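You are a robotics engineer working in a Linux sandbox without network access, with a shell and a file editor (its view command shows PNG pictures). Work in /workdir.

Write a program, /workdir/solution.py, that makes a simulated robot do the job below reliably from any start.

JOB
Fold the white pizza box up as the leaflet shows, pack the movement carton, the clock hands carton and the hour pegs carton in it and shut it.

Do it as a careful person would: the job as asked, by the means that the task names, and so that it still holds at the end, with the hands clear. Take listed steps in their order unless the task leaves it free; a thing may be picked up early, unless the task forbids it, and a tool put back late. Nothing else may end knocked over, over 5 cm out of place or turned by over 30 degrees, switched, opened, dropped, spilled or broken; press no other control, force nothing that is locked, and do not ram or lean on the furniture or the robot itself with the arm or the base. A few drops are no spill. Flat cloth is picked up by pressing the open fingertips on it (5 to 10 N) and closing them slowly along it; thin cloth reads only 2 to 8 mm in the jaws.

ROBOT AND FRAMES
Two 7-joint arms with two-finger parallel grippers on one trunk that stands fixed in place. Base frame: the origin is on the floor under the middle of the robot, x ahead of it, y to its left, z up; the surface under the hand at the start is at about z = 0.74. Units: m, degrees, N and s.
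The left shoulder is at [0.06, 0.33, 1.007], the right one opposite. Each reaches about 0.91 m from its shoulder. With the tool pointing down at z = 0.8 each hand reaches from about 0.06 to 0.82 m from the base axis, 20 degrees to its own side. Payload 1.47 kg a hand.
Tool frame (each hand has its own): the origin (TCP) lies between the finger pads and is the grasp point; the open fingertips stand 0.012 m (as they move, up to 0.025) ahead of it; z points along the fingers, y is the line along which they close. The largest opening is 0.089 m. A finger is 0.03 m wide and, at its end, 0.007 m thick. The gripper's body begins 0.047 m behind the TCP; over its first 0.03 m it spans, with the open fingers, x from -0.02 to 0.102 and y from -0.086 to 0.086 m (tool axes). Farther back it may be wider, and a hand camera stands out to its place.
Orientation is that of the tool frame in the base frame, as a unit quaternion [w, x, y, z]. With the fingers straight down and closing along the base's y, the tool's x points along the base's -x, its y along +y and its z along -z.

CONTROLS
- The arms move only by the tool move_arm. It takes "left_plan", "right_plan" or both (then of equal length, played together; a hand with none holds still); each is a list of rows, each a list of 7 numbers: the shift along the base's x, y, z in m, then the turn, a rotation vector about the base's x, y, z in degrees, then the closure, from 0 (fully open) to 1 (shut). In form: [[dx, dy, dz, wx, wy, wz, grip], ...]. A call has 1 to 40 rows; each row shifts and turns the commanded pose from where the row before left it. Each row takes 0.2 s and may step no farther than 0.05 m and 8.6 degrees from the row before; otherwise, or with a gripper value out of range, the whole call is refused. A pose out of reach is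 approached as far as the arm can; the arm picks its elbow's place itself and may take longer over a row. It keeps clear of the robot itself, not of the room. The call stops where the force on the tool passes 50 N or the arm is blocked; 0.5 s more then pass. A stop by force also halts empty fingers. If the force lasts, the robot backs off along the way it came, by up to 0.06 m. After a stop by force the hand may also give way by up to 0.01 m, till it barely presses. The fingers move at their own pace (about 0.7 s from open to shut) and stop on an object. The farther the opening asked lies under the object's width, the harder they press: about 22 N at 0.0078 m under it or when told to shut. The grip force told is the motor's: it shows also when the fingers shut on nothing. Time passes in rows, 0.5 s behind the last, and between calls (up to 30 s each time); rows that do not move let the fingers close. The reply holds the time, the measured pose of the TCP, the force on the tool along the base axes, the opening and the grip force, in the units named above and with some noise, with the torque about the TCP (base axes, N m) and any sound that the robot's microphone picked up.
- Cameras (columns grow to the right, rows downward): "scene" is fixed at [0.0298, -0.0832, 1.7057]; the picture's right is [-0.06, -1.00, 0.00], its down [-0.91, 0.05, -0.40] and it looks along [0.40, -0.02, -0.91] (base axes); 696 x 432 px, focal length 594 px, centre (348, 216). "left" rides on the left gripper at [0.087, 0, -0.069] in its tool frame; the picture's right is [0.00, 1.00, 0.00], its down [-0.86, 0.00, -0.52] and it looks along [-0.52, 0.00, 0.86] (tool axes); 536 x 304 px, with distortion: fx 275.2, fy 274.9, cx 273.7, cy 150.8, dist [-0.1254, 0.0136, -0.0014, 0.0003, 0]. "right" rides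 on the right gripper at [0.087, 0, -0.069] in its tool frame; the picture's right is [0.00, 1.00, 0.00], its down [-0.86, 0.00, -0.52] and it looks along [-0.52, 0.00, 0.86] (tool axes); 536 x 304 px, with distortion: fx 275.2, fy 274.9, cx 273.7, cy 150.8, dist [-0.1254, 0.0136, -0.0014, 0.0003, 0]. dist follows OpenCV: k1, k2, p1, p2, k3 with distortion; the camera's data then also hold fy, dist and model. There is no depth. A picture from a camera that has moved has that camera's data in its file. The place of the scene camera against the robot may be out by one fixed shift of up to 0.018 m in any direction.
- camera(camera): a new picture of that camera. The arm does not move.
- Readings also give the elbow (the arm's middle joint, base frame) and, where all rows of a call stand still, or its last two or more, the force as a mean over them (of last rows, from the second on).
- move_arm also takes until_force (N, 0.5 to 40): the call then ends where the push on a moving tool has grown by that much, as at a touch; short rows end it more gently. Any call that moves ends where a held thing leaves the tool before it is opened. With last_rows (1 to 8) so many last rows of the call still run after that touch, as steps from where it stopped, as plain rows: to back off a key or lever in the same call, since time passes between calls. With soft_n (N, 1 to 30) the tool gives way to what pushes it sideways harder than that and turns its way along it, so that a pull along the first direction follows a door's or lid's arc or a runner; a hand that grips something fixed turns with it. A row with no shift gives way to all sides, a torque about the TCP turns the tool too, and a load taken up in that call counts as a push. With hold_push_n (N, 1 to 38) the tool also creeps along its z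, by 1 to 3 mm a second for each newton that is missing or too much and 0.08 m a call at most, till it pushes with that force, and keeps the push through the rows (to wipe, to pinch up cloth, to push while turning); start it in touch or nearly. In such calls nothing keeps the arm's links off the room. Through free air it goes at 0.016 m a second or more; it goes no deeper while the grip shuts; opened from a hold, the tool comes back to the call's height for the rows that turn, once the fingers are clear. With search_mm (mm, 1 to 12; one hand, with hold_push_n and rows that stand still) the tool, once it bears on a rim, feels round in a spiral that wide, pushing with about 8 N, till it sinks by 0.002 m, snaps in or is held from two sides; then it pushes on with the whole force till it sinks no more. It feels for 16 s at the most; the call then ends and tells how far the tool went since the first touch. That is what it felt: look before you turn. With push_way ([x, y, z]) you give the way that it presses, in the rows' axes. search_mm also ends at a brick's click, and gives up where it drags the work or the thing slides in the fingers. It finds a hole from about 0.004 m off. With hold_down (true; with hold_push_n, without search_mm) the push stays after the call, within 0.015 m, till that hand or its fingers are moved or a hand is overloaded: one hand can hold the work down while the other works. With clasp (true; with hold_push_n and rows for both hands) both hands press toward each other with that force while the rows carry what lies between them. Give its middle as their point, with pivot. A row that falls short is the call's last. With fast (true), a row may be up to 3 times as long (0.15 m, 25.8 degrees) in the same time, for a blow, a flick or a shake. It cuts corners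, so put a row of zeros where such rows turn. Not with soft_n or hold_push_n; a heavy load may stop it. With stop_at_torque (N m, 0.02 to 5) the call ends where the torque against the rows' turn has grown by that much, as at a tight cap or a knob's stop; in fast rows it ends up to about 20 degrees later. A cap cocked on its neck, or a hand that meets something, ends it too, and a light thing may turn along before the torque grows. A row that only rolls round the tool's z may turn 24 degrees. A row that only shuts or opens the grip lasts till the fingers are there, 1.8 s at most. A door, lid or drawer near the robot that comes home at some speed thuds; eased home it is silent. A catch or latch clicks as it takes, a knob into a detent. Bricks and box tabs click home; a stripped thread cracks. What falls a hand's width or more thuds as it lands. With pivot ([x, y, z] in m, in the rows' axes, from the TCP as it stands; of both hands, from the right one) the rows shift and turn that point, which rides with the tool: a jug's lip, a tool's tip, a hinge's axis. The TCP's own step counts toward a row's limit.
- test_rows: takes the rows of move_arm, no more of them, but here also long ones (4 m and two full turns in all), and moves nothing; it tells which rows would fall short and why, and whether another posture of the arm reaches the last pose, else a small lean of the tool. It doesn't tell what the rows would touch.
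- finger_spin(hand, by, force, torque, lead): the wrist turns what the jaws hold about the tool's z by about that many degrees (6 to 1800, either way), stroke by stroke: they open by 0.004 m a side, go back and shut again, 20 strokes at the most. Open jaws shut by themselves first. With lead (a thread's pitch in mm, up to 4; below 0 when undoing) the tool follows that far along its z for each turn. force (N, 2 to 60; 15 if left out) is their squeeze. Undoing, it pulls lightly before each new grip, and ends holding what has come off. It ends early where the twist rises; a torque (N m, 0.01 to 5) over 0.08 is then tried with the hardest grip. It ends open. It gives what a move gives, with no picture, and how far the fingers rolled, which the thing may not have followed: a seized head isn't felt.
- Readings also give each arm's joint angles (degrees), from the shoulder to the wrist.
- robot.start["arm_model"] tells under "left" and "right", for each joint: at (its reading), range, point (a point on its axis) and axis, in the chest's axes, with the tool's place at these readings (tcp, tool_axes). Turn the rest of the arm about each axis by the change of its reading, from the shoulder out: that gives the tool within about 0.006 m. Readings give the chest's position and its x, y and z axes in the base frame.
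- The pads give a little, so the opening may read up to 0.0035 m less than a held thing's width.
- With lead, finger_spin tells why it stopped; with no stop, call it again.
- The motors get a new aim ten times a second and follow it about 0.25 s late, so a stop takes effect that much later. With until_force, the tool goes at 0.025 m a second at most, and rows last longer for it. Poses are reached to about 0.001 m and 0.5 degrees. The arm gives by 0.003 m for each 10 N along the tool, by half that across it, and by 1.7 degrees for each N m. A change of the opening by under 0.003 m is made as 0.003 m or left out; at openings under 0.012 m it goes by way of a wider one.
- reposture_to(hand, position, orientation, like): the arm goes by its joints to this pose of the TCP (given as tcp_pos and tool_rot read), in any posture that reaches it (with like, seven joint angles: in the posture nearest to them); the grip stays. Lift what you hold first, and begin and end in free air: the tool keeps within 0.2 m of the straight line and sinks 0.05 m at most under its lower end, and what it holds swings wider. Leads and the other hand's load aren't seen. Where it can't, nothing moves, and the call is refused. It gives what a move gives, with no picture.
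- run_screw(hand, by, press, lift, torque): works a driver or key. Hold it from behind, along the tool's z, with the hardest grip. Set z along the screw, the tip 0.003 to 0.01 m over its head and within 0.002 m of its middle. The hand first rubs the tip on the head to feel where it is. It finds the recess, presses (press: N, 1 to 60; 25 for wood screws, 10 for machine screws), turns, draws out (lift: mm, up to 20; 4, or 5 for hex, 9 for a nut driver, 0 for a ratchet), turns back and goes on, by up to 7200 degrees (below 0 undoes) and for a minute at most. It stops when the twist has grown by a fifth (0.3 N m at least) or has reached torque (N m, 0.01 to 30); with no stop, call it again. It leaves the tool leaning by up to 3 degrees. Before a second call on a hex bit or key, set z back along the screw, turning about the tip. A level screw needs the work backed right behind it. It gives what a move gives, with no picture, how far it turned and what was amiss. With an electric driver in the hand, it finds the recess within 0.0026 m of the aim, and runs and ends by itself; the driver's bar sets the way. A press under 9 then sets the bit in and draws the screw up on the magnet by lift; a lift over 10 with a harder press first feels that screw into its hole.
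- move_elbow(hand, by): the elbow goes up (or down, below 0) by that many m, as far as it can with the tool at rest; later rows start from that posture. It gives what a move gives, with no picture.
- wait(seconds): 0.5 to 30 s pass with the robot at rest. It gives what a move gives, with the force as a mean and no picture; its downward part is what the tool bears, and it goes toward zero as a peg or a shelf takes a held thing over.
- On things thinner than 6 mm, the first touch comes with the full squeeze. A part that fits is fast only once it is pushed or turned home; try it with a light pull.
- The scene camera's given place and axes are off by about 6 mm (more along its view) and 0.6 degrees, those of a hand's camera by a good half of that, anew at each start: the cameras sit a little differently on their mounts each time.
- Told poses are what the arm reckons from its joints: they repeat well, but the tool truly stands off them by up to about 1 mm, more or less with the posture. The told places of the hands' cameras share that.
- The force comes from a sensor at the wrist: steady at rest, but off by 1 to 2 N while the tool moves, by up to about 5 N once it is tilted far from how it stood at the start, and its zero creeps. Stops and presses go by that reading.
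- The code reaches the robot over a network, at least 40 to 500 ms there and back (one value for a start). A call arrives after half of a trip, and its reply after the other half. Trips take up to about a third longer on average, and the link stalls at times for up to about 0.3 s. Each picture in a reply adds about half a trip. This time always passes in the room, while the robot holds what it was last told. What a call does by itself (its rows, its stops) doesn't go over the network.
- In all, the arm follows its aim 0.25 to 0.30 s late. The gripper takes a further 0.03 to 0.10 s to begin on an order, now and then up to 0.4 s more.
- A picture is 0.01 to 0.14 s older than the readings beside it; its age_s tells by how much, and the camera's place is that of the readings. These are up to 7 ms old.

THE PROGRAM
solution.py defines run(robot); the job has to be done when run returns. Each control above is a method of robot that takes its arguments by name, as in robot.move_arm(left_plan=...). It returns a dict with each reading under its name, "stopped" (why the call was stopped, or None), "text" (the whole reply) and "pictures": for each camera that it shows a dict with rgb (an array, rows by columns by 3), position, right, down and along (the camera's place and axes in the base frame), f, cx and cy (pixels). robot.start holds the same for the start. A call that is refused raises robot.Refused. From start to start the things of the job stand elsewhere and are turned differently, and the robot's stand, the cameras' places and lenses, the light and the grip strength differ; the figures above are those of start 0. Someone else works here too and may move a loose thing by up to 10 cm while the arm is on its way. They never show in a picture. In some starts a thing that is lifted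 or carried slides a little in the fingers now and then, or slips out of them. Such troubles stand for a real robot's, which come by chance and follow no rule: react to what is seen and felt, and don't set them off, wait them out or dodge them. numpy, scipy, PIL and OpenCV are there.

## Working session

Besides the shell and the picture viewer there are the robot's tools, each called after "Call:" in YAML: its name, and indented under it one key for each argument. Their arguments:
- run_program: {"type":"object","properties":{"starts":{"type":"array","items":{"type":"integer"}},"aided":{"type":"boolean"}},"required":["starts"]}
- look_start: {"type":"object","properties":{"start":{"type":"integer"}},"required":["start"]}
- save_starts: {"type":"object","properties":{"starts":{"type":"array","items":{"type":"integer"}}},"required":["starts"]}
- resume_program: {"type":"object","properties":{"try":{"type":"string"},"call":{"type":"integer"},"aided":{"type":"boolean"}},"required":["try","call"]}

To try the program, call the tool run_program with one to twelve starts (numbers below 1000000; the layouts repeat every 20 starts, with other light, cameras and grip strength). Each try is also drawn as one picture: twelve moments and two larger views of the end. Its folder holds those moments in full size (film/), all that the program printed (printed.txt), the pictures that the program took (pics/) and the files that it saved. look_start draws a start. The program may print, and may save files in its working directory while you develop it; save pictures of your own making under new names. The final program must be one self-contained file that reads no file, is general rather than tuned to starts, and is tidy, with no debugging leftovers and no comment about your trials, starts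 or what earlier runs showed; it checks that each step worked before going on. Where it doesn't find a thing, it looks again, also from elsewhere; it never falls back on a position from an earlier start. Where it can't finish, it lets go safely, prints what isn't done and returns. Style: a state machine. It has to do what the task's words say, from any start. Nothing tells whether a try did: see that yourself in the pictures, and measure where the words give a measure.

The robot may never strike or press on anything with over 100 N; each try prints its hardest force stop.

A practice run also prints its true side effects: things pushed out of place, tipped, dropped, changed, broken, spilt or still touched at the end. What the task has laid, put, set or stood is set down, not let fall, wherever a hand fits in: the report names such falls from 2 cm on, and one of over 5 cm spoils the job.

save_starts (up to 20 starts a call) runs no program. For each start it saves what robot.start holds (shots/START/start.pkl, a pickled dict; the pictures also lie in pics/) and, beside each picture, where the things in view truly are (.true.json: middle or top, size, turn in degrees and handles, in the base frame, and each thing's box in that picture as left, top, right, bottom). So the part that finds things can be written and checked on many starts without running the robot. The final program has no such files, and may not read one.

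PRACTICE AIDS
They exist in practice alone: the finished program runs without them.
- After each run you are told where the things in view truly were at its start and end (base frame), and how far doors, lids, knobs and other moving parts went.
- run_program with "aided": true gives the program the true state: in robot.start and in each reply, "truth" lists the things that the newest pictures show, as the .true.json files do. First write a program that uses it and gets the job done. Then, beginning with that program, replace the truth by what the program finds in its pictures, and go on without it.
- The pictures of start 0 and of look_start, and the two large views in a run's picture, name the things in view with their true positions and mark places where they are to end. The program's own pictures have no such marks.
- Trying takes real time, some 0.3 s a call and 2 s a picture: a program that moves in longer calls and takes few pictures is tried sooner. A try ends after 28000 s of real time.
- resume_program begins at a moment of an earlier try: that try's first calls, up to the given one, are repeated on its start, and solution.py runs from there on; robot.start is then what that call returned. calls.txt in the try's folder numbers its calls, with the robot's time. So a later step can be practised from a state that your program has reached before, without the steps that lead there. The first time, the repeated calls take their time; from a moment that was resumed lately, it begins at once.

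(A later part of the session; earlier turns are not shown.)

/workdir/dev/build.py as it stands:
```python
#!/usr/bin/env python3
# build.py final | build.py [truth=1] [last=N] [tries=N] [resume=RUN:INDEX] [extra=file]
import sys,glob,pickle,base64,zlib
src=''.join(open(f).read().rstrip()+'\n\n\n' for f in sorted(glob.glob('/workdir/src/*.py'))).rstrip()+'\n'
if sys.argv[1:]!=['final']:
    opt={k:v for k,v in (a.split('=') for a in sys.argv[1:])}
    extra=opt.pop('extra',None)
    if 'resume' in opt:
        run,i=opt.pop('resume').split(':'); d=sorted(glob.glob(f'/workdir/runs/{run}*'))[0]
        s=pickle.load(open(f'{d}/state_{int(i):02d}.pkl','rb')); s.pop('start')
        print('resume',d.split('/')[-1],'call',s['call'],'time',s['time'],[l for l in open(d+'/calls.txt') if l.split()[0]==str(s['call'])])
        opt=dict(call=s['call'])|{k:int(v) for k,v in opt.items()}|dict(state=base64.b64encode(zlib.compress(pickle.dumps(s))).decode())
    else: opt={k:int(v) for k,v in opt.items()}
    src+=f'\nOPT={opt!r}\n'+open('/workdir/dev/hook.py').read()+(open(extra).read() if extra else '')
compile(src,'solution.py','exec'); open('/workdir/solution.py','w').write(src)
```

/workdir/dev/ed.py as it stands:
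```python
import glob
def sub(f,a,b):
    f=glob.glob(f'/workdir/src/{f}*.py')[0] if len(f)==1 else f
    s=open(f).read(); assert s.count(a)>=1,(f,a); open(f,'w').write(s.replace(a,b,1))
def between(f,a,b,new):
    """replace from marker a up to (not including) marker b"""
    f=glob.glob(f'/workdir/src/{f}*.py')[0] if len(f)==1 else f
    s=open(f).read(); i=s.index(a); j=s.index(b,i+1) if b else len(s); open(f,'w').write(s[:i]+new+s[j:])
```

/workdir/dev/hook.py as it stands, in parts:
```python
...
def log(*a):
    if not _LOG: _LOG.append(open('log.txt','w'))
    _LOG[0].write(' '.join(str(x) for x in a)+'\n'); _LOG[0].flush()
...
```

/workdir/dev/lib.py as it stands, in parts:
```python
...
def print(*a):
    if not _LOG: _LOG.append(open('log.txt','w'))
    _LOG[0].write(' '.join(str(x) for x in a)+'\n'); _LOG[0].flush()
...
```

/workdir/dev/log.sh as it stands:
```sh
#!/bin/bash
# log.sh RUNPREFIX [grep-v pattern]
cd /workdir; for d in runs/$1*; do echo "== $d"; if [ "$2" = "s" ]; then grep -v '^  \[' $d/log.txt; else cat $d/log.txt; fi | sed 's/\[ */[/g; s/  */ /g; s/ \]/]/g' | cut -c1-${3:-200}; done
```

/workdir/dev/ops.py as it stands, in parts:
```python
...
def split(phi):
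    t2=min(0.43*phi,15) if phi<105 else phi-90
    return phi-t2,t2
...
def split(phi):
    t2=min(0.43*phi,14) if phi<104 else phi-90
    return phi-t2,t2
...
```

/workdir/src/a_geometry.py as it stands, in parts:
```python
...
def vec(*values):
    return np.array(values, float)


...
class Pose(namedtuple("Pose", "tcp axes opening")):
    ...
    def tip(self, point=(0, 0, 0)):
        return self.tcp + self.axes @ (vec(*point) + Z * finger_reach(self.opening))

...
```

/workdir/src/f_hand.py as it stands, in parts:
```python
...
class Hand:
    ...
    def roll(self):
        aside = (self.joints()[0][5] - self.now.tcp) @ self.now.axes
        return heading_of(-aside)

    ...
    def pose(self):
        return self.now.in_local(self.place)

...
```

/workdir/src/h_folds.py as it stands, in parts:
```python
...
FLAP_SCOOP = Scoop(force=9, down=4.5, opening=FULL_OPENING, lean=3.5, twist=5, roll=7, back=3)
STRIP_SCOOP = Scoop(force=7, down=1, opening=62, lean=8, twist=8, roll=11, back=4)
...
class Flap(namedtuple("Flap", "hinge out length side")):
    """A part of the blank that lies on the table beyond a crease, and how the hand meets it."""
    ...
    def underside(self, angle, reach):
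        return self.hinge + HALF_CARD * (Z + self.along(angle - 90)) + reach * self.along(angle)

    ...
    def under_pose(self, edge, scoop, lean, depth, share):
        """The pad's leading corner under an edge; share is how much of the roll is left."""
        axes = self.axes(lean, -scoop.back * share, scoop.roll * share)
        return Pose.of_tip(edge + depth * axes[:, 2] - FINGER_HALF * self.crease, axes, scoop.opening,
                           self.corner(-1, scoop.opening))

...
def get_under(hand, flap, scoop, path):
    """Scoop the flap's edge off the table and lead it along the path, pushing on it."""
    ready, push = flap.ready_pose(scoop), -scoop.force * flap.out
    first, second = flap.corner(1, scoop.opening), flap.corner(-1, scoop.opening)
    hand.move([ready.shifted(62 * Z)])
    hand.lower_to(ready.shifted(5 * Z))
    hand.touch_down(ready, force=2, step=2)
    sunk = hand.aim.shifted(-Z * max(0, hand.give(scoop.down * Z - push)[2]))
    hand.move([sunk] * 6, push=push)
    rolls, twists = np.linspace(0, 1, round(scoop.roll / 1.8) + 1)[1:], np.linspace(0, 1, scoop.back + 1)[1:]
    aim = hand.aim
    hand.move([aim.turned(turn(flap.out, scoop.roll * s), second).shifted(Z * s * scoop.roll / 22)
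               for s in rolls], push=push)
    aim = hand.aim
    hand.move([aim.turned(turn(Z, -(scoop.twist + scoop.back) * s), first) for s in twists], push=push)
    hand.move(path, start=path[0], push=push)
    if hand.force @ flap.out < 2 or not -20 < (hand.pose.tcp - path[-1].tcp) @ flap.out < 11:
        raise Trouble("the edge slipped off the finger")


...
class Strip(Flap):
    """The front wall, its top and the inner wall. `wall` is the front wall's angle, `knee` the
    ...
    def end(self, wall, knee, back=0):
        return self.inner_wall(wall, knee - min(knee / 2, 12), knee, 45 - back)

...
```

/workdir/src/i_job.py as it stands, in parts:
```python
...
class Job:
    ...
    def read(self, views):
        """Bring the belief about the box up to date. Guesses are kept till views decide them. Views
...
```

View /workdir/v/sheet.png

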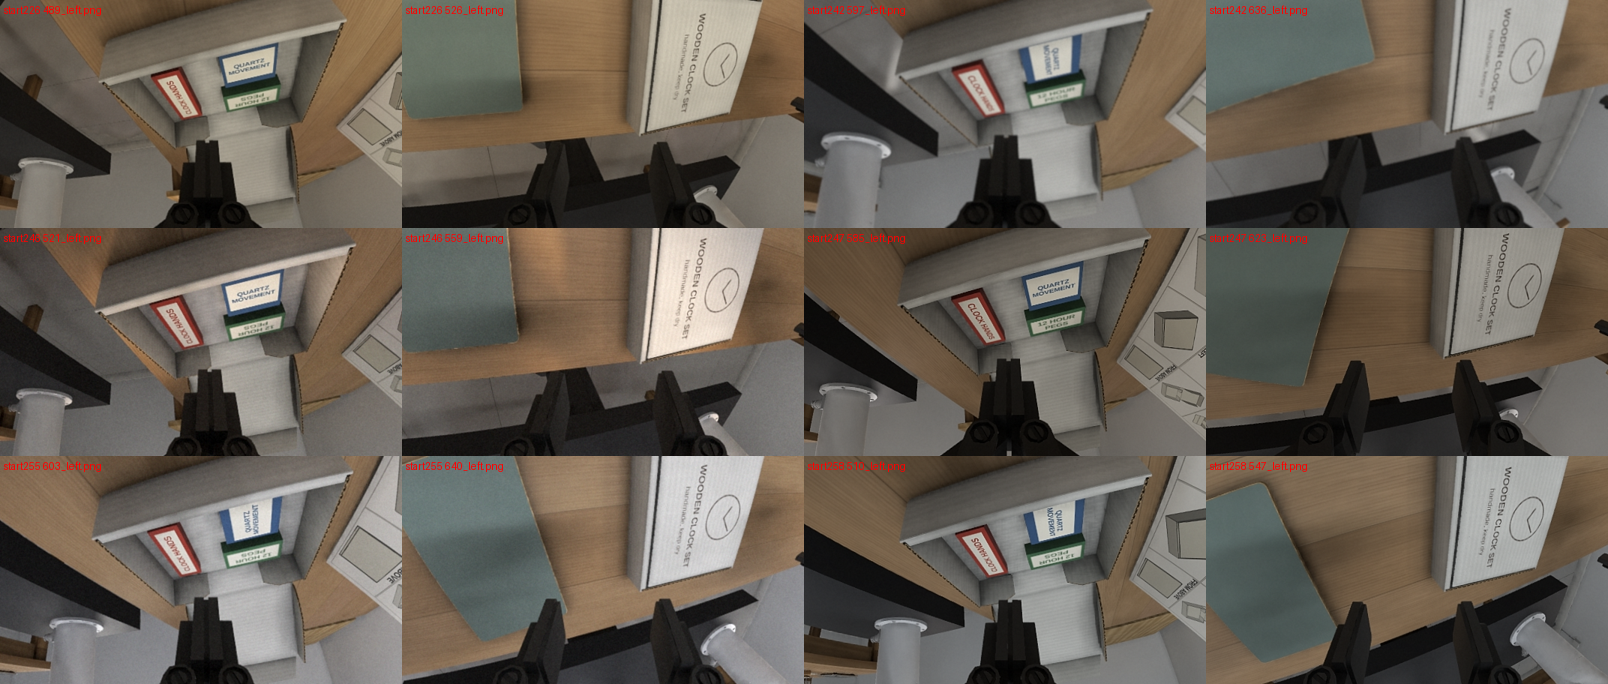

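Call:
run_program:
  starts: [247,255]
  aided: true

```text
start 247: the program ran to its end; ended at 792 s after 446 calls; force stops 0; side effects: none; picture: runs/110_start247/film.png
truly, at the start (base frame, m): white pizza box middle [0.448, -0.137, 0.741], turned -171.0 degrees; movement carton middle [0.524, 0.165, 0.763], turned 72.0 degrees; white pizza box inside top [0.448, -0.139, 0.743], turned -171.0 degrees; clock hands carton middle [0.444, 0.192, 0.76], turned 72.0 degrees; hour pegs carton middle [0.372, 0.215, 0.761], turned 72.0 degrees; order goods board middle [0.448, 0.19, 0.746], turned 72.0 degrees; white pizza box inner wall middle [0.422, 0.033, 0.741], turned to -0.0 degrees (shut 90.0, open 0.0); white pizza box back wall middle [0.466, -0.252, 0.741], turned to -0.0 degrees (shut 90.0, open 0.0); white pizza box wall top middle [0.426, 0.005, 0.741], turned to -0.0 degrees (shut 90.0, open 0.0); white pizza box right side middle [0.328, -0.155, 0.741], turned to 0.0 degrees (shut 90.0, open 0.0); green cloth middle [0.532, 0.479, 0.757], its own corners [[0.491, 0.594, 0.741], [0.52, 0.503, 0.74], [0.648, 0.383, 0.741], [0.467, 0.443, 0.741]], 25% lying open; white pizza box right back ear middle [0.346, -0.27, 0.741], turned to 0.0 degrees (shut 90.0, open 0.0); white pizza box left front ear middle [0.55, -0.003, 0.741], turned to -0.0 degrees (shut 90.0, open 0.0); white pizza box front wall middle [0.431, -0.022, 0.741], turned to -0.0 degrees (shut 90.0, open 0.0); white pizza box left side middle [0.568, -0.119, 0.741], turned to 0.0 degrees (shut 90.0, open 0.0); white pizza box left back ear middle [0.585, -0.233, 0.741], turned to 0.0 degrees (shut 90.0, open 0.0)
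truly, at the end (base frame, m): white pizza box middle [0.48, -0.12, 0.742], turned -173.0 degrees; movement carton middle [0.524, 0.165, 0.763], turned 72.0 degrees; white pizza box inside top [0.48, -0.122, 0.743], turned -173.0 degrees; clock hands carton middle [0.444, 0.192, 0.76], turned 72.0 degrees; hour pegs carton middle [0.372, 0.215, 0.761], turned 72.0 degrees; white pizza box right back ear middle [0.422, -0.218, 0.766], turned to 86.3 degrees (shut 90.0, open 0.0); white pizza box left back ear middle [0.56, -0.201, 0.766], turned to 86.8 degrees (shut 90.0, open 0.0); white pizza box lid flap middle [0.52, -0.444, 0.758], turned to 52.5 degrees (shut 90.0, open 0.0); white pizza box back wall middle [0.494, -0.236, 0.742], turned to -0.0 degrees (shut 90.0, open 0.0); white pizza box right side middle [0.384, -0.133, 0.766], turned to 89.2 degrees (shut 90.0, open 0.0); white pizza box left side middle [0.576, -0.108, 0.766], turned to 89.2 degrees (shut 90.0, open 0.0); white pizza box wall top middle [0.469, -0.033, 0.791], turned to 90.5 degrees (shut 90.0, open 0.0); white pizza box lid middle [0.508, -0.346, 0.741], turned to 0.0 degrees (shut 90.0, open 0.0); white pizza box left lid wing middle [0.597, -0.338, 0.76], turned to 98.2 degrees (shut 90.0, open 0.0); white pizza box right lid wing middle [0.42, -0.36, 0.76], turned to 97.0 degrees (shut 90.0, open 0.0); white pizza box inner wall middle [0.469, -0.036, 0.766], turned to 88.7 degrees (shut 90.0, open 0.0)
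truly, parts that move: white pizza box inner wall turns from 90 (shut) to 0 (open) degrees: -0 at the start, -0 to 110.3 on the way, 88.7 at the end; white pizza box back wall turns from 90 (shut) to 0 (open) degrees: -0 at the start, -0.8 to -0 on the way, -0 at the end; white pizza box wall top turns from 90 (shut) to 0 (open) degrees: -0 at the start, -0 to 96.9 on the way, 90.5 at the end; white pizza box right side turns from 90 (shut) to 0 (open) degrees: 0 at the start, 0 to 145.3 on the way, 89.2 at the end; white pizza box right back ear turns from 90 (shut) to 0 (open) degrees: 0 at the start, -25.8 to 152 on the way, 86.3 at the end; white pizza box left front ear turns from 90 (shut) to 0 (open) degrees: -0 at the start, -41.1 to 149.2 on the way, 89.6 at the end; white pizza box front wall turns from 90 (shut) to 0 (open) degrees: -0 at the start, -0 to 90.5 on the way, 89.4 at the end; white pizza box left side turns from 90 (shut) to 0 (open) degrees: 0 at the start, 0 to 149.6 on the way, 89.2 at the end
raise the lid's flap: the edge slipped off the finger
raise the lid's flap: the edge slipped off the finger
The box is folded, packed and shut.

start 255: the program ran to its end; ended at 1016 s after 504 calls; force stops 0; side effects: none; picture: runs/110_start255/film.png
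truly, at the start (base frame, m): white pizza box middle [0.448, -0.061, 0.741], turned 161.0 degrees; movement carton middle [0.354, 0.162, 0.763], turned -82.0 degrees; white pizza box inside top [0.448, -0.063, 0.743], turned 161.0 degrees; clock hands carton middle [0.439, 0.173, 0.76], turned -82.0 degrees; hour pegs carton middle [0.513, 0.184, 0.761], turned -82.0 degrees; white pizza box right side middle [0.334, -0.021, 0.741], turned to 0.0 degrees (shut 90.0, open 0.0); white pizza box back wall middle [0.41, -0.171, 0.741], turned to -0.0 degrees (shut 90.0, open 0.0); white pizza box right back ear middle [0.296, -0.13, 0.741], turned to 0.0 degrees (shut 90.0, open 0.0); order goods board middle [0.434, 0.173, 0.746], turned -82.0 degrees; white pizza box front wall middle [0.487, 0.048, 0.741], turned to -0.0 degrees (shut 90.0, open 0.0); white pizza box right front ear middle [0.373, 0.09, 0.741], turned to -0.0 degrees (shut 90.0, open 0.0); white pizza box left side middle [0.562, -0.101, 0.741], turned to -0.0 degrees (shut 90.0, open 0.0); white pizza box left back ear middle [0.524, -0.211, 0.741], turned to 0.0 degrees (shut 90.0, open 0.0); white pizza box inner wall middle [0.505, 0.101, 0.741], turned to -0.0 degrees (shut 90.0, open 0.0); white pizza box lid middle [0.373, -0.276, 0.741], turned to -0.0 degrees (shut 90.0, open 0.0); white pizza box wall top middle [0.496, 0.075, 0.741], turned to -0.0 degrees (shut 90.0, open 0.0)
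truly, at the end (base frame, m): white pizza box middle [0.489, -0.122, 0.742], turned 171.0 degrees; movement carton middle [0.355, 0.161, 0.763], turned -82.0 degrees; white pizza box inside top [0.489, -0.123, 0.743], turned 171.0 degrees; clock hands carton middle [0.439, 0.173, 0.76], turned -82.0 degrees; hour pegs carton middle [0.513, 0.184, 0.761], turned -82.0 degrees; white pizza box right back ear middle [0.407, -0.199, 0.766], turned to 88.7 degrees (shut 90.0, open 0.0); white pizza box lid flap middle [0.439, -0.444, 0.757], turned to 50.3 degrees (shut 90.0, open 0.0); white pizza box left back ear middle [0.544, -0.221, 0.766], turned to 86.1 degrees (shut 90.0, open 0.0); white pizza box back wall middle [0.471, -0.237, 0.742], turned to -0.0 degrees (shut 90.0, open 0.0); white pizza box right side middle [0.393, -0.107, 0.766], turned to 89.8 degrees (shut 90.0, open 0.0); white pizza box left side middle [0.584, -0.136, 0.766], turned to 89.6 degrees (shut 90.0, open 0.0); white pizza box lid middle [0.454, -0.346, 0.741], turned to 0.0 degrees (shut 90.0, open 0.0); white pizza box left lid wing middle [0.542, -0.363, 0.76], turned to 99.2 degrees (shut 90.0, open 0.0); white pizza box right lid wing middle [0.365, -0.336, 0.76], turned to 97.8 degrees (shut 90.0, open 0.0); white pizza box inner wall middle [0.502, -0.038, 0.766], turned to 85.8 degrees (shut 90.0, open 0.0); box folding leaflet middle [0.727, -0.063, 0.873], turned -92.0 degrees
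truly, parts that move: white pizza box right side turns from 90 (shut) to 0 (open) degrees: 0 at the start, 0 to 147.4 on the way, 89.8 at the end; white pizza box back wall turns from 90 (shut) to 0 (open) degrees: -0 at the start, -0.3 to -0 on the way, -0 at the end; white pizza box right back ear turns from 90 (shut) to 0 (open) degrees: 0 at the start, -31.4 to 155.4 on the way, 88.7 at the end; white pizza box front wall turns from 90 (shut) to 0 (open) degrees: -0 at the start, -0 to 90.7 on the way, 89.4 at the end; white pizza box right front ear turns from 90 (shut) to 0 (open) degrees: -0 at the start, -31.5 to 148.7 on the way, 89.6 at the end; white pizza box left side turns from 90 (shut) to 0 (open) degrees: -0 at the start, -0 to 145.5 on the way, 89.6 at the end; white pizza box left back ear turns from 90 (shut) to 0 (open) degrees: 0 at the start, -26.5 to 151.2 on the way, 86.1 at the end; white pizza box inner wall turns from 90 (shut) to 0 (open) degrees: -0 at the start, -0 to 110 on the way, 85.8 at the end
The box is folded, packed and shut.
```

```bash
cd /workdir; dev/log.sh 110_start247 x 190 | sed -n '/STATE 10/,$p'
```

```text
STATE 10 raise the lid's flap try 1 call 383 t 691 21:22:59
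 PLAN margin 24 box [477.3 -121.5 7.9] work right cam0 lean0@-180 [0. -294. 19.] hold left cam180 lean24@90 [0. -155. 6.] 0.0s
 [385] 695 raise_elbow left elbow off 35 left hand out of reach, approached as far as the arm can=row 1
 LOOK 388 seen 0.85 moved [0. 0.4 -0.2] err -0.3 0.7 0.15 wt 76/90 iw 103/89 nbe 82/86
 [389] 699 come_down_on l[-0.7 -128.9 64.5] F[1.2 -0.6 -0.3] w0
 [390] 702 lower_to l[0.8 -149.9 18.2] F[1.3 -0.7 -0.3] w0
 [391] 704 touch_down l[0.7 -153.3 4.9] F[1.6 -1.3 0.7] w0 STOP touch
 [392] 705 press l[0.5 -153.2 3.6] F[1.9 -0.6 9.9] w0
 [393] 707 press l[0.5 -153.1 3.5] F[2.4 -0.2 24.1] w0
 [394] 708 press l[0.5 -153.2 3.5] F[1.7 1.8 28.6] w0 mean 28
 LOOK 395 seen 0.83 moved [-0.1 -0.5 -0.1] err -0.8 1.1 0.18 wt 76/90 iw 103/89 nbe 82/86
 [396] 709 get_under r[-3.5 -316.7 64.5] F[0.7 -0.4 0.] w89
 [397] 712 lower_to r[-4.4 -315.1 7.4] F[0.3 -0.5 -0.7] w89
 [398] 713 touch_down r[-4.3 -315.9 3.8] F[-0.1 -0.3 -0.5] w89 STOP touch
 [399] 715 get_under r[-2.4 -312.2 3.2] F[0.4 -7.5 3.7] w89 mean 7
 [400] 716 get_under r[-2.6 -311.6 4.6] F[1.7 -8.3 2.8] w89
 [401] 717 get_under r[3.3 -311.1 4.8] F[1.4 -9.1 1.8] w89
 [402] 721 get_under r[0.1 -309.5 29.8] F[1.8 -11.8 -0.8] w89
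PRINT raise the lid's flap: the edge slipped off the finger
 [403] 724 retreat r[0.8 -307.9 124.5] F[0.9 -0.1 -0.4] w89
 [404] 726 lift_off l[-0.4 -93.3 122.9] F[1.3 -1.1 -0.5] w0
FAILED raise the lid's flap
STATE 10 raise the lid's flap try 2 call 404 t 726 21:23:57
 PLAN margin 24 box [477.2 -121.6 7.7] work right cam0 lean0@-180 [0. -294. 19.] hold left cam180 lean24@90 [0. -155. 6.] 0.0s
 LOOK 407 seen 0.92 lead 31 moved [0.5 1.3 -0.1] err -0.3 1.1 0.19 wt 76/90 iw 103/89 flap 3/-0 nbe 81/86
 [408] 730 come_down_on l[1. -128.9 66.2] F[1.3 -0.9 0.2] w0
 [409] 733 lower_to l[-0.6 -149.7 17.6] F[1.2 -0.9 -0.3] w0
 [410] 735 touch_down l[0. -152.8 5.] F[0.5 -1. 0.3] w0 STOP touch
 [411] 736 press l[0.3 -153. 3.8] F[0. 0.2 9.3] w0
 [412] 737 press l[0.3 -153. 3.5] F[0. 0.9 25.] w0
 [413] 738 press l[0.3 -152.9 3.5] F[-0.4 1.2 29.3] w0 mean 28
 LOOK 414 seen 0.82 moved [0.4 -1.2 0.2] err -1.1 1.3 0.17 wt 76/90 iw 103/89 nbe 81/86
 [415] 740 get_under r[-3.3 -316.5 64.9] F[0.6 0.1 0.1] w89
 [416] 742 lower_to r[-4.9 -315.6 7.1] F[0.3 0.1 -0.1] w89
 [417] 744 touch_down r[-4.4 -316. 3.7] F[0.3 0.1 -0.3] w89 STOP touch
 [418] 746 get_under r[-2.6 -312.2 3.2] F[1.5 -10.1 3.1] w89 mean 9
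 [419] 747 get_under r[-2.8 -312.1 4.4] F[1.9 -9.5 1.4] w89
 [420] 748 get_under r[3.3 -311.6 4.7] F[0.4 -10.6 2.9] w89
 [421] 752 get_under r[0.4 -309.6 29.9] F[1.1 -12.7 -0.9] w89
PRINT raise the lid's flap: the edge slipped off the finger
 [422] 754 retreat r[-0.2 -308. 124.8] F[0.7 0.1 -0.5] w89
 [423] 756 lift_off l[-2.6 -92.9 121.1] F[1.2 -1. -0.3] w0
FAILED raise the lid's flap
STATE 10 raise the lid's flap try 3 call 423 t 756 21:24:49
 PLAN margin 24 box [478.1 -121.5 7.7] work right cam0 lean0@-180 [0. -294. 19.] hold left cam180 lean24@90 [0. -155. 6.] 0.0s
 LOOK 426 seen 0.88 lead 31 moved [0.9 1.5 -0.2] err -0.2 1.2 0.23 wt 76/90 iw 103/89 flap 3/0 nbe 81/86
 [427] 761 come_down_on l[1.2 -128.1 65.6] F[1.2 -0.9 -0.3] w0
 [428] 764 lower_to l[-0.8 -150.1 18.] F[1.2 -1.1 -0.3] w0
 [429] 766 touch_down l[1.5 -153.3 5.1] F[1.4 -0.9 0.] w0 STOP touch
 [430] 767 press l[1.3 -153.2 3.9] F[1.5 -0.4 9.7] w0
 [431] 768 press l[1.2 -153.3 3.2] F[1.8 0.3 24.5] w0
 [432] 769 press l[1.1 -153.3 3.2] F[1.2 2. 28.9] w0 mean 28
 LOOK 433 seen 0.84 moved [0.2 -0.6 0.] err -0.4 1.3 0.21 wt 76/90 iw 103/89 nbe 81/86
 [434] 770 get_under r[-4. -316.5 64.5] F[0.6 0. -0.3] w89
 [435] 773 lower_to r[-3.6 -315.1 8.] F[0.8 -0.4 -0.3] w89
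 [436] 775 touch_down r[-3.9 -315.7 3.8] F[0.6 -0.3 -0.1] w89 STOP touch
 [437] 776 get_under r[-2.2 -311.9 3.6] F[1.7 -11.4 2.2] w89 mean 9
 [438] 778 get_under r[-2. -311.7 4.7] F[3.1 -12.4 0.1] w89
 [439] 779 get_under r[3.5 -311.5 5.1] F[2.1 -12.3 2.] w89
 [440] 782 get_under r[0.9 -309.1 30.6] F[1.2 -14.4 -0.1] w89
 [441] 785 lift_flap r[0.4 -284.2 35.7] F[1.7 -3.7 -1.1] w55
 [442] 786 lift_flap l[0.9 -152.2 3.3] F[0.6 3.2 29.6] w0 r[0.4 -284.1 35.8] F[1.6 -3.5 -1.] w55
 [443] 787 lift_flap r[-0.4 -295.9 79.3] F[0.4 -0.2 -0.8] w54
 [444] 788 check r[-0.2 -360.8 126.] F[0.7 -0.5 -0.4] w0
 LOOK 445 seen 0.95 lead 25 moved [-0.8 -0.3 -0.1] err -1.3 0.4 0.20 wt 76/90 iw 103/89 flap 52/53 nbe 81/86
 [446] 792 lift_off l[0.8 -94.2 120.5] F[0.8 -0.8 -0.3] w0
 DONE 446
PRINT The box is folded, packed and shut.
```

```bash
cd /workdir; dev/log.sh 110_start255 x 170 | sed -n '/STATE 10/,$p' | grep -v "come_down\|lower_to\|press \|touch_down"; cat dev/offs.py
```

```text
STATE 10 raise the lid's flap try 1 call 480 t 970 21:30:32
 PLAN margin 24 box [489.5 -122.5 -8.3] work right cam0 lean0@-180 [0. -294. 19.] hold left cam-0 lean24@90 [0. -155. 6.] 0.0s
 LOOK 484 seen 0.93 moved [-0.8 0.3 -0.2] err -0.2 0.5 0.07 iw 90/86
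 LOOK 491 seen 0.88 moved [0.6 -0.8 -0.] err 0.1 0.5 0.06 iw 90/86
 [492] 992 get_under r[-4.2 -316.3 63.9] F[0.6 0.1 0.] w89
 [495] 999 get_under r[-1.5 -311.9 2.6] F[0.6 -7.5 3.5] w89 mean 7
 [496] 1001 get_under r[-1.6 -311.6 4.1] F[1.5 -8.9 3.3] w89
 [497] 1002 get_under r[3.9 -311.3 3.9] F[1.1 -9.8 3.3] w89
 [498] 1006 get_under r[1.3 -308.9 29.3] F[0.6 -12.2 -0.3] w89
 [499] 1008 lift_flap r[0.5 -285.6 36.3] F[2.4 -3. -0.5] w56
 [500] 1010 lift_flap l[-0.5 -150.9 3.6] F[-2.4 2.7 30.7] w0 r[0.5 -285.5 36.3] F[2.3 -2.9 -0.7] w56
 [501] 1011 lift_flap r[-1. -298.8 81.1] F[0.8 0.2 0.] w55
 [502] 1013 check r[0. -359.7 123.6] F[0.5 0.2 0.] w0
 LOOK 503 seen 0.95 lead 23 moved [0.4 0.7 -0.] err -0.1 0.6 0.20 iw 90/86 flap 50/50
 [504] 1016 lift_off l[-5.3 -95.4 122.] F[-0.7 -0.6 -0.1] w0
 DONE 504
PRINT The box is folded, packed and shut.
import re,glob,sys,collections
out=collections.defaultdict(list)
for f in sorted(glob.glob('runs/09[0-5]*/log.txt')+glob.glob('runs/10[3-9]*/log.txt')):
    st=None;g=[]
    for l in open(f):
        m=re.match(r'STATE (\d+) .* try (\d+)',l)
        if m: st=int(m[1]);tr=m[2];g=[]
        m=re.search(r'\] \d+ (get_under|lift_flap) [lr]\[([^\]]*)\] F\[([^\]]*)\]',l)
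        if m and st in(1,2,8,9,10):
            p=list(map(float,m[2].split()));F=list(map(float,m[3].split()))
            if m[1]=='get_under': g.append((p,F))
            elif len(g)==5:
                ax,ref,ref0={1:(0,92.4,101.2),2:(0,92.4,101.2),8:(0,80.1,87),9:(0,80.1,87),10:(1,302.6,309.6)}[st]
                out[st].append((abs(g[3][0][ax])-ref0,abs(g[4][0][ax])-ref,g[4][0][2],abs(F[ax]),f.split('/')[1]+':'+tr));g=[]
import numpy as np
for st,v in sorted(out.items()):
    a=np.array([x[:4] for x in v]); print(st,len(v),'pct5/50/95',np.percentile(a,[5,50,95],axis=0).T.round(1).tolist())
    for x in sorted(v,key=lambda x:x[1])[:4]: print('    ',np.round(x[:4],1),x[4])
```

```bash
cd /workdir; export OMP_NUM_THREADS=1 OPENBLAS_NUM_THREADS=1; python3 - <<'E'
import glob,re,collections
for f in sorted(glob.glob('/workdir/src/*.py')): exec(open(f).read())
np.set_printoptions(precision=1,suppress=True,linewidth=200)
flaps={1:Flap(-96.5*X,-X,49.1,1),2:Flap(96.5*X,X,49.1,1),8:Flap(-92*X-247*Y,-X,39.4,1),9:Flap(92*X-247*Y,X,39.4,1),10:Flap(-314*Y,-Y,40,1)}
ends={k:f.under_pose(f.underside(46,f.length),FLAP_SCOOP,12,7.2,0).tip() for k,f in flaps.items()}
s=Strip(91.5*Y,Y,101.1,1); flaps[7]=s; ends[7]=s.under_pose(s.end(11,14),STRIP_SCOOP,5,6,0).tip()
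print(ends)
out=collections.defaultdict(list)
for f in sorted(glob.glob('runs/09*/log.txt')+glob.glob('runs/1*/log.txt')):
    st=None;g=[];hold=''
    L=open(f).read().split('\n')
    for i,l in enumerate(L):
        m=re.match(r'STATE (\d+) .* try (\d+)',l)
        if m: st=int(m[1]);tr=m[2];g=[]
        if 'PLAN' in l: hold=l.split('hold')[-1]
        m=re.search(r'\] \d+ get_under [lr]\[([^\]]*)\] F\[([^\]]*)\]',l)
        if m and st in flaps:
            g.append((vec(*map(float,m[1].split())),vec(*map(float,m[2].split()))))
            if len(g)==5:
                o=flaps[st].out; out[st].append(((g[4][0]-ends[st])@o,g[4][1]@o,g[4][0][2],'slipped' in L[i+1],f.split('/')[1]+':'+tr,hold)); g=[]
for st,v in sorted(out.items()):
    a=np.array([x[:3] for x in v if not x[3]]); print(st,len(v),'pct 0/5/50/95/100 off',np.percentile(a[:,0],[0,5,50,95,100]),'F',np.percentile(a[:,1],[0,50,100]))
    for x in v:
        if x[3]: print('    slipped',np.round(x[:3],1),x[4],x[5])
for x in sorted(out[10],key=lambda x:x[0]): print(np.round(x[:3],1),x[3],x[4],re.sub(' +',' ',x[5])[:40])
E
```

```text
{1: array([-86.8,   0. ,  38. ]), 2: array([86.8,  0. , 38. ]), 8: array([ -75.5, -247. ,   31. ]), 9: array([  75.5, -247. ,   31. ]), 10: array([   0. , -297.9,   31.4]), 7: array([  0. , 156.4,  27.4])}
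1 28 pct 0/5/50/95/100 off [ 3.8  4.5  8.5 10.2 10.6] F [ 7.   8.5 10. ]
2 28 pct 0/5/50/95/100 off [ 4.3  4.9  7.8  9.8 10.5] F [7.8 8.5 8.9]
7 23 pct 0/5/50/95/100 off [-0.3 -0.2  0.4  1.6  1.6] F [4.9 6.2 6.9]
8 23 pct 0/5/50/95/100 off [3.4 5.  7.1 9.4 9.7] F [7.5 8.5 9.5]
    slipped [-65.8   0.5  27. ] 095_start79:4  left cam180 lean35@90 [   0. -180.    7.] 0.0s
9 22 pct 0/5/50/95/100 off [3.9 4.5 6.2 9.3 9.5] F [8.  8.8 9.7]
10 27 pct 0/5/50/95/100 off [ 4.4  6.8  9.9 12.2 12.4] F [ 8.3 10.3 14.4]
    slipped [-4.6  6.8 24.6] 095_start89:2  left cam180 lean35@90 [   0. -175.    7.] 0.0s
    slipped [11.6 11.8 29.8] 110_start247:1  left cam180 lean24@90 [   0. -155.    6.] 0.0s
    slipped [11.7 12.7 29.9] 110_start247:2  left cam180 lean24@90 [   0. -155.    6.] 0.0s
[-4.6  6.8 24.6] True 095_start89:2  left cam180 lean35@90 [ 0. -175. 7.] 0.
[ 4.4  9.  28. ] False 105_start89:1  left cam180 lean35@90 [ 0. -175. 7.] 0.
[ 6.8  9.2 23.4] False 103_start89:1  left cam180 lean35@90 [ 0. -175. 7.] 0.
[ 6.9  8.5 23.4] False 104_start89:1  left cam180 lean35@90 [ 0. -175. 7.] 0.
[ 8.9  8.8 24.4] False 095_start82:1  left cam180 lean35@90 [ 0. -175. 7.] 0.
[ 9.3  8.4 24.6] False 103_start144:1  left cam180 lean35@90 [ 0. -175. 7.] 0.
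[ 9.3 11.3 24.5] False 103_start148:1  left cam-30 lean24@60 [ 0. -155. 6.] 0.
[ 9.4 10.6 25.3] False 103_start152:1  left cam180 lean24@90 [ 0. -155. 6.] 0.
[ 9.4  8.9 25. ] False 103_start79:1  left cam180 lean35@90 [ 0. -175. 7.] 0.
[ 9.5  8.7 24. ] False 095_start70:1  left cam180 lean35@90 [ 0. -175. 7.] 0.
[ 9.5 11.2 24.8] False 095_start89:1  left cam180 lean35@90 [ 0. -155. 7.] 0.
[ 9.7 10.9 24.8] False 103_start143:1  left cam180 lean35@90 [ 0. -155. 7.] 0.
[ 9.8  8.3 24.6] False 103_start80:1  left cam180 lean35@90 [ 0. -175. 7.] 0.
[10.  10.3 25.9] False 095_start55:1  left cam-30 lean24@60 [ 0. -155. 6.] 0.
[10.3  8.8 24.3] False 095_start59:1  left cam180 lean35@90 [ 0. -175. 7.] 0.
[10.7 10.2 25.1] False 095_start58:1  left cam-0 lean24@90 [ 0. -155. 6.] 0.0
[10.9 10.9 25.4] False 103_start147:1  left cam180 lean24@90 [ 0. -155. 6.] 0.
[11.  12.2 29.3] False 110_start255:1  left cam-0 lean24@90 [ 0. -155. 6.] 0.0
[11.1 10.9 24.9] False 095_start93:1  left cam-150 lean24@120 [ 0. -155. 6.] 
[11.1 10.4 24.7] False 103_start154:1  left cam-150 lean24@120 [ 0. -155. 6.] 
[11.2 14.4 30.6] False 110_start247:3  left cam180 lean24@90 [ 0. -155. 6.] 0.
[11.6 11.8 29.8] True 110_start247:1  left cam180 lean24@90 [ 0. -155. 6.] 0.
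[11.7 12.7 29.9] True 110_start247:2  left cam180 lean24@90 [ 0. -155. 6.] 0.
[11.8  9.8 24.7] False 103_start141:1  left cam-0 lean24@90 [ 0. -155. 6.] 0.0
[12.2 10.3 24.9] False 095_start91:1  left cam60 lean24@150 [ 0. -155. 6.] 0.
[12.3 10.3 24.9] False 103_start146:1  left cam-30 lean24@60 [ 0. -155. 6.] 0.
[12.4 10.5 25.6] False 103_start145:1  left cam-30 lean24@60 [ 0. -155. 6.] 0.
```

```bash
cd /workdir; cd dev; python3 - <<'E'
from ed import *
sub('h','< (hand.pose.tcp - path[-1].tcp) @ flap.out < 11:','< (hand.pose.tcp - path[-1].tcp) @ flap.out < 17:')
E
cd ..; awk '{printf "%s:%s:%s ", $1,$2,substr($4,1,6)} END{print ""}' runs/109_start247/calls.txt | tr ' ' '\n' | sed -n '375,460p' | tr '\n' ' '; sed -n '420,430p' runs/109_start247/calls.txt; ls runs/109_start247/pics | grep png | tr '\n' ' '
```

```text
375:673.1:move_a 376:676.6:move_a 377:678.7:move_a 378:679.7:move_a 379:680.7:move_a 380:681.6:move_a 381:682.6:move_a 382:683.4:move_a 383:687.9:wait 384:689.6:move_a 385:690.6:move_a 386:691.5:move_a 387:691.6:camera 388:694.4:move_a 389:697.4:move_a 390:698.4:move_e 391:701.6:move_a 392:701.6:camera 393:701.7:camera 394:703.1:move_a 395:705.9:move_a 396:707.8:move_a 397:709.0:move_a 398:710.5:move_a 399:711.7:move_a 400:711.7:camera 401:712.8:move_a 402:715.8:move_a 403:717.1:move_a 404:718.8:move_a 405:720.2:move_a 406:721.3:move_a 407:724.7:move_a 408:726.6:move_a 409:728.8:move_a 410:731.2:move_a 411:731.3:camera 412:731.4:camera 413:733.9:move_a 414:736.6:move_a 415:738.5:move_a 416:739.6:move_a 417:741.0:move_a 418:742.1:move_a 419:742.2:camera 420:743.3:move_a 421:746.1:move_a 422:747.5:move_a 423:749.3:move_a 424:750.6:move_a 425:751.8:move_a 426:755.2:move_a 427:756.6:move_a 428:759.3:move_a 429:760.7:move_a 430:763.1:move_a 431:763.1:camera 432:763.2:camera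 433:766.4:move_a 434:769.1:move_a 435:770.9:move_a 436:772.1:move_a 437:773.7:move_a 438:774.8:move_a 439:774.9:camera 440:776.0:move_a 441:778.9:move_a 442:780.3:move_a 443:782.1:move_a 444:783.4:move_a 445:784.6:move_a 446:788.0:move_a 447:790.1:move_a 448:791.7:wait 449:792.6:move_a 450:793.6:move_a 451:793.6:camera 452:796.5:move_a 453:799.6:move_a 454:801.3:move_a 455:802.5:move_e 456:802.6:camera 457:805.9:move_a 458:806.8:move_e 459:806.8:camera 460:808.3:move_a 420 743.3 s move_arm
421 746.1 s move_arm
422 747.5 s move_arm
423 749.3 s move_arm
424 750.6 s move_arm
425 751.8 s move_arm
426 755.2 s move_arm
427 756.6 s move_arm
428 759.3 s move_arm
429 760.7 s move_arm
430 763.1 s move_arm
000_left.png 000_right.png 000_scene.png 006_left.png 007_right.png 013_left.png 014_right.png 018_left.png 019_right.png 024_left.png 025_right.png 029_left.png 030_right.png 034_left.png 035_right.png 040_left.png 041_right.png 050_left.png 065_left.png 068_left.png 085_left.png 092_left.png 093_right.png 102_right.png 116_right.png 118_right.png 136_right.png 138_right.png 145_left.png 146_right.png 153_left.png 162_left.png 167_left.png 168_right.png 176_left.png 184_left.png 191_left.png 198_left.png 203_left.png 204_right.png 211_right.png 219_right.png 223_left.png 224_right.png 231_right.png 239_right.png 241_right.png 246_left.png 247_right.png 254_left.png 268_left.png 290_left.png 293_left.png 295_left.png 300_left.png 301_right.png 308_left.png 330_left.png 356_left.png 361_left.png 362_right.png 370_right.png 382_right.png 395_right.png 400_left.png 401_right.png 409_right.png 421_right.png 435_right.png 440_left.png 441_right.png 448_right.png 460_left.png 461_right.png 468_right.png 481_left.png 482_right.png 489_right.png 501_right.png 507_left.png 510_left.png 513_left.png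 516_left.png 522_left.png 525_left.png 527_left.png 531_left.png 534_left.png 540_left.png 543_left.png 546_left.png 549_left.png 552_left.png 559_left.png 563_left.png 564_right.png 571_right.png 580_right.png 585_left.png 586_right.png 593_right.png 600_left.png 611_left.png 621_left.png 623_left.png 
```

```bash
cd /workdir; cat > solution.py <<'E'
import numpy as np
from scipy.spatial.transform import Rotation
def show(r):
    for h in ("left","right"):
        ax=Rotation.from_quat(np.roll(r[h+"_tool_rot"],-1)).as_matrix()
        print(h,r[h+"_tcp_pos"],"z",ax[:,2].round(2),"x",ax[:,0].round(2),"F",r[h+"_force"],"T",r[h+"_ft_torque"],"w",r[h+"_width"],r[h+"_joint angles"],"elbow",r[h+"_elbow"])
    print(r.get("stopped"),{k:r[k] for k in r if "reach" in k or "heard" in k})
def run(robot):
    show(robot.start)
    print(robot.start["text"][-1500:])
    for c in ("scene","left","right"): robot.camera(camera=c)
E
```

```text
(no output)
```

Call:
resume_program:
  try: "109_start247"
  call: 428

```text
start 247: the program ran to its end; ended at 760 s after 3 calls; force stops 1, the hardest at 50 N; side effects: none; picture: runs/111_start247/film.png
truly, at the start (base frame, m): white pizza box middle [0.448, -0.137, 0.741], turned -171.0 degrees; movement carton middle [0.524, 0.165, 0.763], turned 72.0 degrees; white pizza box inside top [0.448, -0.139, 0.743], turned -171.0 degrees; clock hands carton middle [0.444, 0.192, 0.76], turned 72.0 degrees; hour pegs carton middle [0.372, 0.215, 0.761], turned 72.0 degrees; order goods board middle [0.448, 0.19, 0.746], turned 72.0 degrees; white pizza box inner wall middle [0.422, 0.033, 0.741], turned to -0.0 degrees (shut 90.0, open 0.0); white pizza box back wall middle [0.466, -0.252, 0.741],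 turned to -0.0 degrees (shut 90.0, open 0.0); white pizza box wall top middle [0.426, 0.005, 0.741], turned to -0.0 degrees (shut 90.0, open 0.0); white pizza box right side middle [0.328, -0.155, 0.741], turned to 0.0 degrees (shut 90.0, open 0.0); green cloth middle [0.532, 0.479, 0.757], its own corners [[0.491, 0.594, 0.741], [0.52, 0.503, 0.74], [0.648, 0.383, 0.741], [0.467, 0.443, 0.741]], 25% lying open; white pizza box right back ear middle [0.346, -0.27, 0.741], turned to 0.0 degrees (shut 90.0, open 0.0); white pizza box left front ear middle [0.55, -0.003, 0.741], turned to -0.0 degrees (shut 90.0, open 0.0); white pizza box front wall middle [0.431, -0.022, 0.741], turned to -0.0 degrees (shut 90.0, open 0.0); white pizza box left side middle [0.568, -0.119, 0.741], turned to 0.0 degrees (shut 90.0, open 0.0); white pizza box left back ear middle [0.585, -0.233, 0.741], turned to 0.0 degrees (shut 90.0, open 0.0)
truly, at the end (base frame, m): white pizza box middle [0.476, -0.122, 0.742], turned -172.0 degrees; movement carton middle [0.524, 0.165, 0.763], turned 72.0 degrees; white pizza box inside top [0.476, -0.124, 0.743], turned -172.0 degrees; clock hands carton middle [0.444, 0.192, 0.76], turned 72.0 degrees; hour pegs carton middle [0.372, 0.215, 0.761], turned 72.0 degrees; white pizza box lid flap middle [0.522, -0.453, 0.742], turned to -0.0 degrees (shut 90.0, open 0.0); white pizza box lid middle [0.507, -0.347, 0.742], turned to 0.4 degrees (shut 90.0, open 0.0); white pizza box left lid wing middle [0.596, -0.338, 0.76], turned to 97.9 degrees (shut 90.0, open 0.0); white pizza box right lid wing middle [0.418, -0.363, 0.761], turned to 96.0 degrees (shut 90.0, open 0.0); white pizza box right back ear middle [0.419, -0.221, 0.767], turned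 to 86.4 degrees (shut 90.0, open 0.0); white pizza box left back ear middle [0.557, -0.202, 0.767], turned to 86.2 degrees (shut 90.0, open 0.0); white pizza box back wall middle [0.492, -0.237, 0.742], turned to -0.5 degrees (shut 90.0, open 0.0); white pizza box right side middle [0.38, -0.136, 0.766], turned to 89.5 degrees (shut 90.0, open 0.0); white pizza box left side middle [0.571, -0.109, 0.766], turned to 89.5 degrees (shut 90.0, open 0.0); white pizza box wall top middle [0.463, -0.035, 0.79], turned to 91.9 degrees (shut 90.0, open 0.0); white pizza box inner wall middle [0.464, -0.038, 0.766], turned to 87.3 degrees (shut 90.0, open 0.0)
truly, parts that move: white pizza box inner wall turns from 90 (shut) to 0 (open) degrees: -0 at the start, -0 to 108.7 on the way, 87.3 at the end; white pizza box back wall turns from 90 (shut) to 0 (open) degrees: -0 at the start, -0.5 to -0 on the way, -0.5 at the end; white pizza box wall top turns from 90 (shut) to 0 (open) degrees: -0 at the start, -0 to 96.9 on the way, 91.9 at the end; white pizza box right side turns from 90 (shut) to 0 (open) degrees: 0 at the start, 0 to 151.1 on the way, 89.5 at the end; white pizza box right back ear turns from 90 (shut) to 0 (open) degrees: 0 at the start, -46.7 to 152.5 on the way, 86.4 at the end; white pizza box left front ear turns from 90 (shut) to 0 (open) degrees: -0 at the start, -45.1 to 148.6 on the way, 89.6 at the end; white pizza box front wall turns from 90 (shut) to 0 (open) degrees: -0 at the start, -0 to 90.5 on the way, 89.4 at the end; white pizza box left side turns from 90 (shut) to 0 (open) degrees: 0 at the start, 0 to 150.5 on the way, 89.5 at the end
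left [0.4858, -0.2062, 0.8867] z [ 0.07 -0.43 -0.9 ] x [-0.99 -0.14 -0.01] F [1.5, -0.9, -0.3] T [0.09, 0.17, -0.11] w 0.0 [-107.5, -36.5, 150.1, 91.5, 48.0, 41.6, -153.7] elbow [0.1479, 0.1371, 1.2161]
right [0.518, -0.4238, 0.8212] z [-0.03  0.19 -0.98] x [0.99 0.15 0.  ] F [0.3, 0.0, -0.2] T [0.02, 0.05, -0.01] w 0.0889 [-28.2, 15.2, 13.1, 123.8, 9.6, 46.2, -31.2] elbow [0.177, -0.3789, 1.2762]
None {}
time: 759.3
left_tcp_pos: [0.4858, -0.2062, 0.8867]
left_tool_rot: [0.021, -0.069, 0.972, -0.225]
left_force: [1.5, -0.9, -0.3]
left_ft_torque: [0.09, 0.17, -0.11]
left_width: 0.0
left_grasp_force: 18.1
left_joint angles: [-107.5, -36.5, 150.1, 91.5, 48.0, 41.6, -153.7]
left_elbow: [0.1479, 0.1371, 1.2161]
right_tcp_pos: [0.518, -0.4238, 0.8212]
right_tool_rot: [-0.098, 0.992, 0.077, -0.006]
right_force: [0.3, 0.0, -0.2]
right_ft_torque: [0.02, 0.05, -0.01]
right_width: 0.0889
right_grasp_force: 0.1
right_joint angles: [-28.2, 15.2, 13.1, 123.8, 9.6, 46.2, -31.2]
right_elbow: [0.177, -0.3789, 1.2762]
left joints allow a turn about the tool's z of: [30.0, -340.0]
chest position: [0.0001, 0.0, 1.007]
chest axes: [[1.0, 0.0, 0.0], [0.0, 1.0, 0.0], [0.0, 0.0, 1.0]]
stops so far: 1, the hardest at 50 N
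```

```bash
cd /workdir; python3 dev/build.py tries=4 last=7; sed -n '185,260p' runs/109_start246/calls.txt | awk '{printf "%s:%s:%s ", $1,$2,substr($4,1,6)} END{print ""}'; ls runs/109_start246/pics | grep png | tr '\n' ' ' | cut -c500-1200
```

```text
185:421.2:move_a 186:422.6:move_a 187:424.2:move_a 188:424.6:camera 189:426.8:move_a 190:430.0:move_a 191:436.5:move_a 192:440.4:wait 193:442.8:move_a 194:444.3:move_a 195:444.7:camera 196:448.5:move_a 197:458.5:move_a 198:462.3:move_a 199:463.7:move_e 200:464.1:camera 201:466.3:move_a 202:468.8:move_a 203:470.5:move_a 204:472.5:move_a 205:474.4:move_a 206:476.6:move_a 207:477.0:camera 208:480.7:move_a 209:484.8:move_a 210:485.2:camera 211:485.9:camera 212:488.3:move_a 213:491.5:move_a 214:493.7:move_a 215:495.0:move_a 216:496.6:move_a 217:498.2:move_a 218:498.6:camera 219:500.8:move_a 220:504.1:move_a 221:505.7:move_a 222:507.0:move_a 223:508.4:move_a 224:509.8:move_a 225:513.2:move_a 226:515.6:move_a 227:516.3:camera 228:516.9:camera 229:520.5:move_a 230:523.8:move_a 231:525.9:move_a 232:527.3:move_a 233:528.9:move_a 234:530.4:move_a 235:530.9:camera 236:532.9:move_a 237:536.1:move_a 238:537.8:move_a 239:540.0:move_a 240:542.1:move_a 241:543.9:move_a 242:546.3:move_a 243:550.9:move_a 244:553.3:wait 245:554.9:move_a 246:556.3:move_a 247:557.5:move_a 248:557.9:camera 249:561.0:move_a 250:563.6:move_a 251:566.9:move_a 252:569.9:wait 253:571.8:move_a 254:575.9:move_a 255:579.8:wait 256:581.0:move_a 257:582.7:move_a 258:584.9:move_a 259:588.3:move_a 260:592.5:move_a 
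5_left.png 196_right.png 204_right.png 212_right.png 214_right.png 218_left.png 219_right.png 227_right.png 235_right.png 241_left.png 248_left.png 251_left.png 252_right.png 260_left.png 270_left.png 271_right.png 278_left.png 292_left.png 313_left.png 340_left.png 344_left.png 345_right.png 353_right.png 365_right.png 378_right.png 383_left.png 384_right.png 392_right.png 404_right.png 418_right.png 422_left.png 423_right.png 431_right.png 443_right.png 447_left.png 450_left.png 453_left.png 456_left.png 462_left.png 464_left.png 466_left.png 469_left.png 473_left.png 479_left.png 481_left.png 483_left.png 486_left.png 489_left.png 496_left.png 499_left.png 500_right.png 507_right.png 516_r
```

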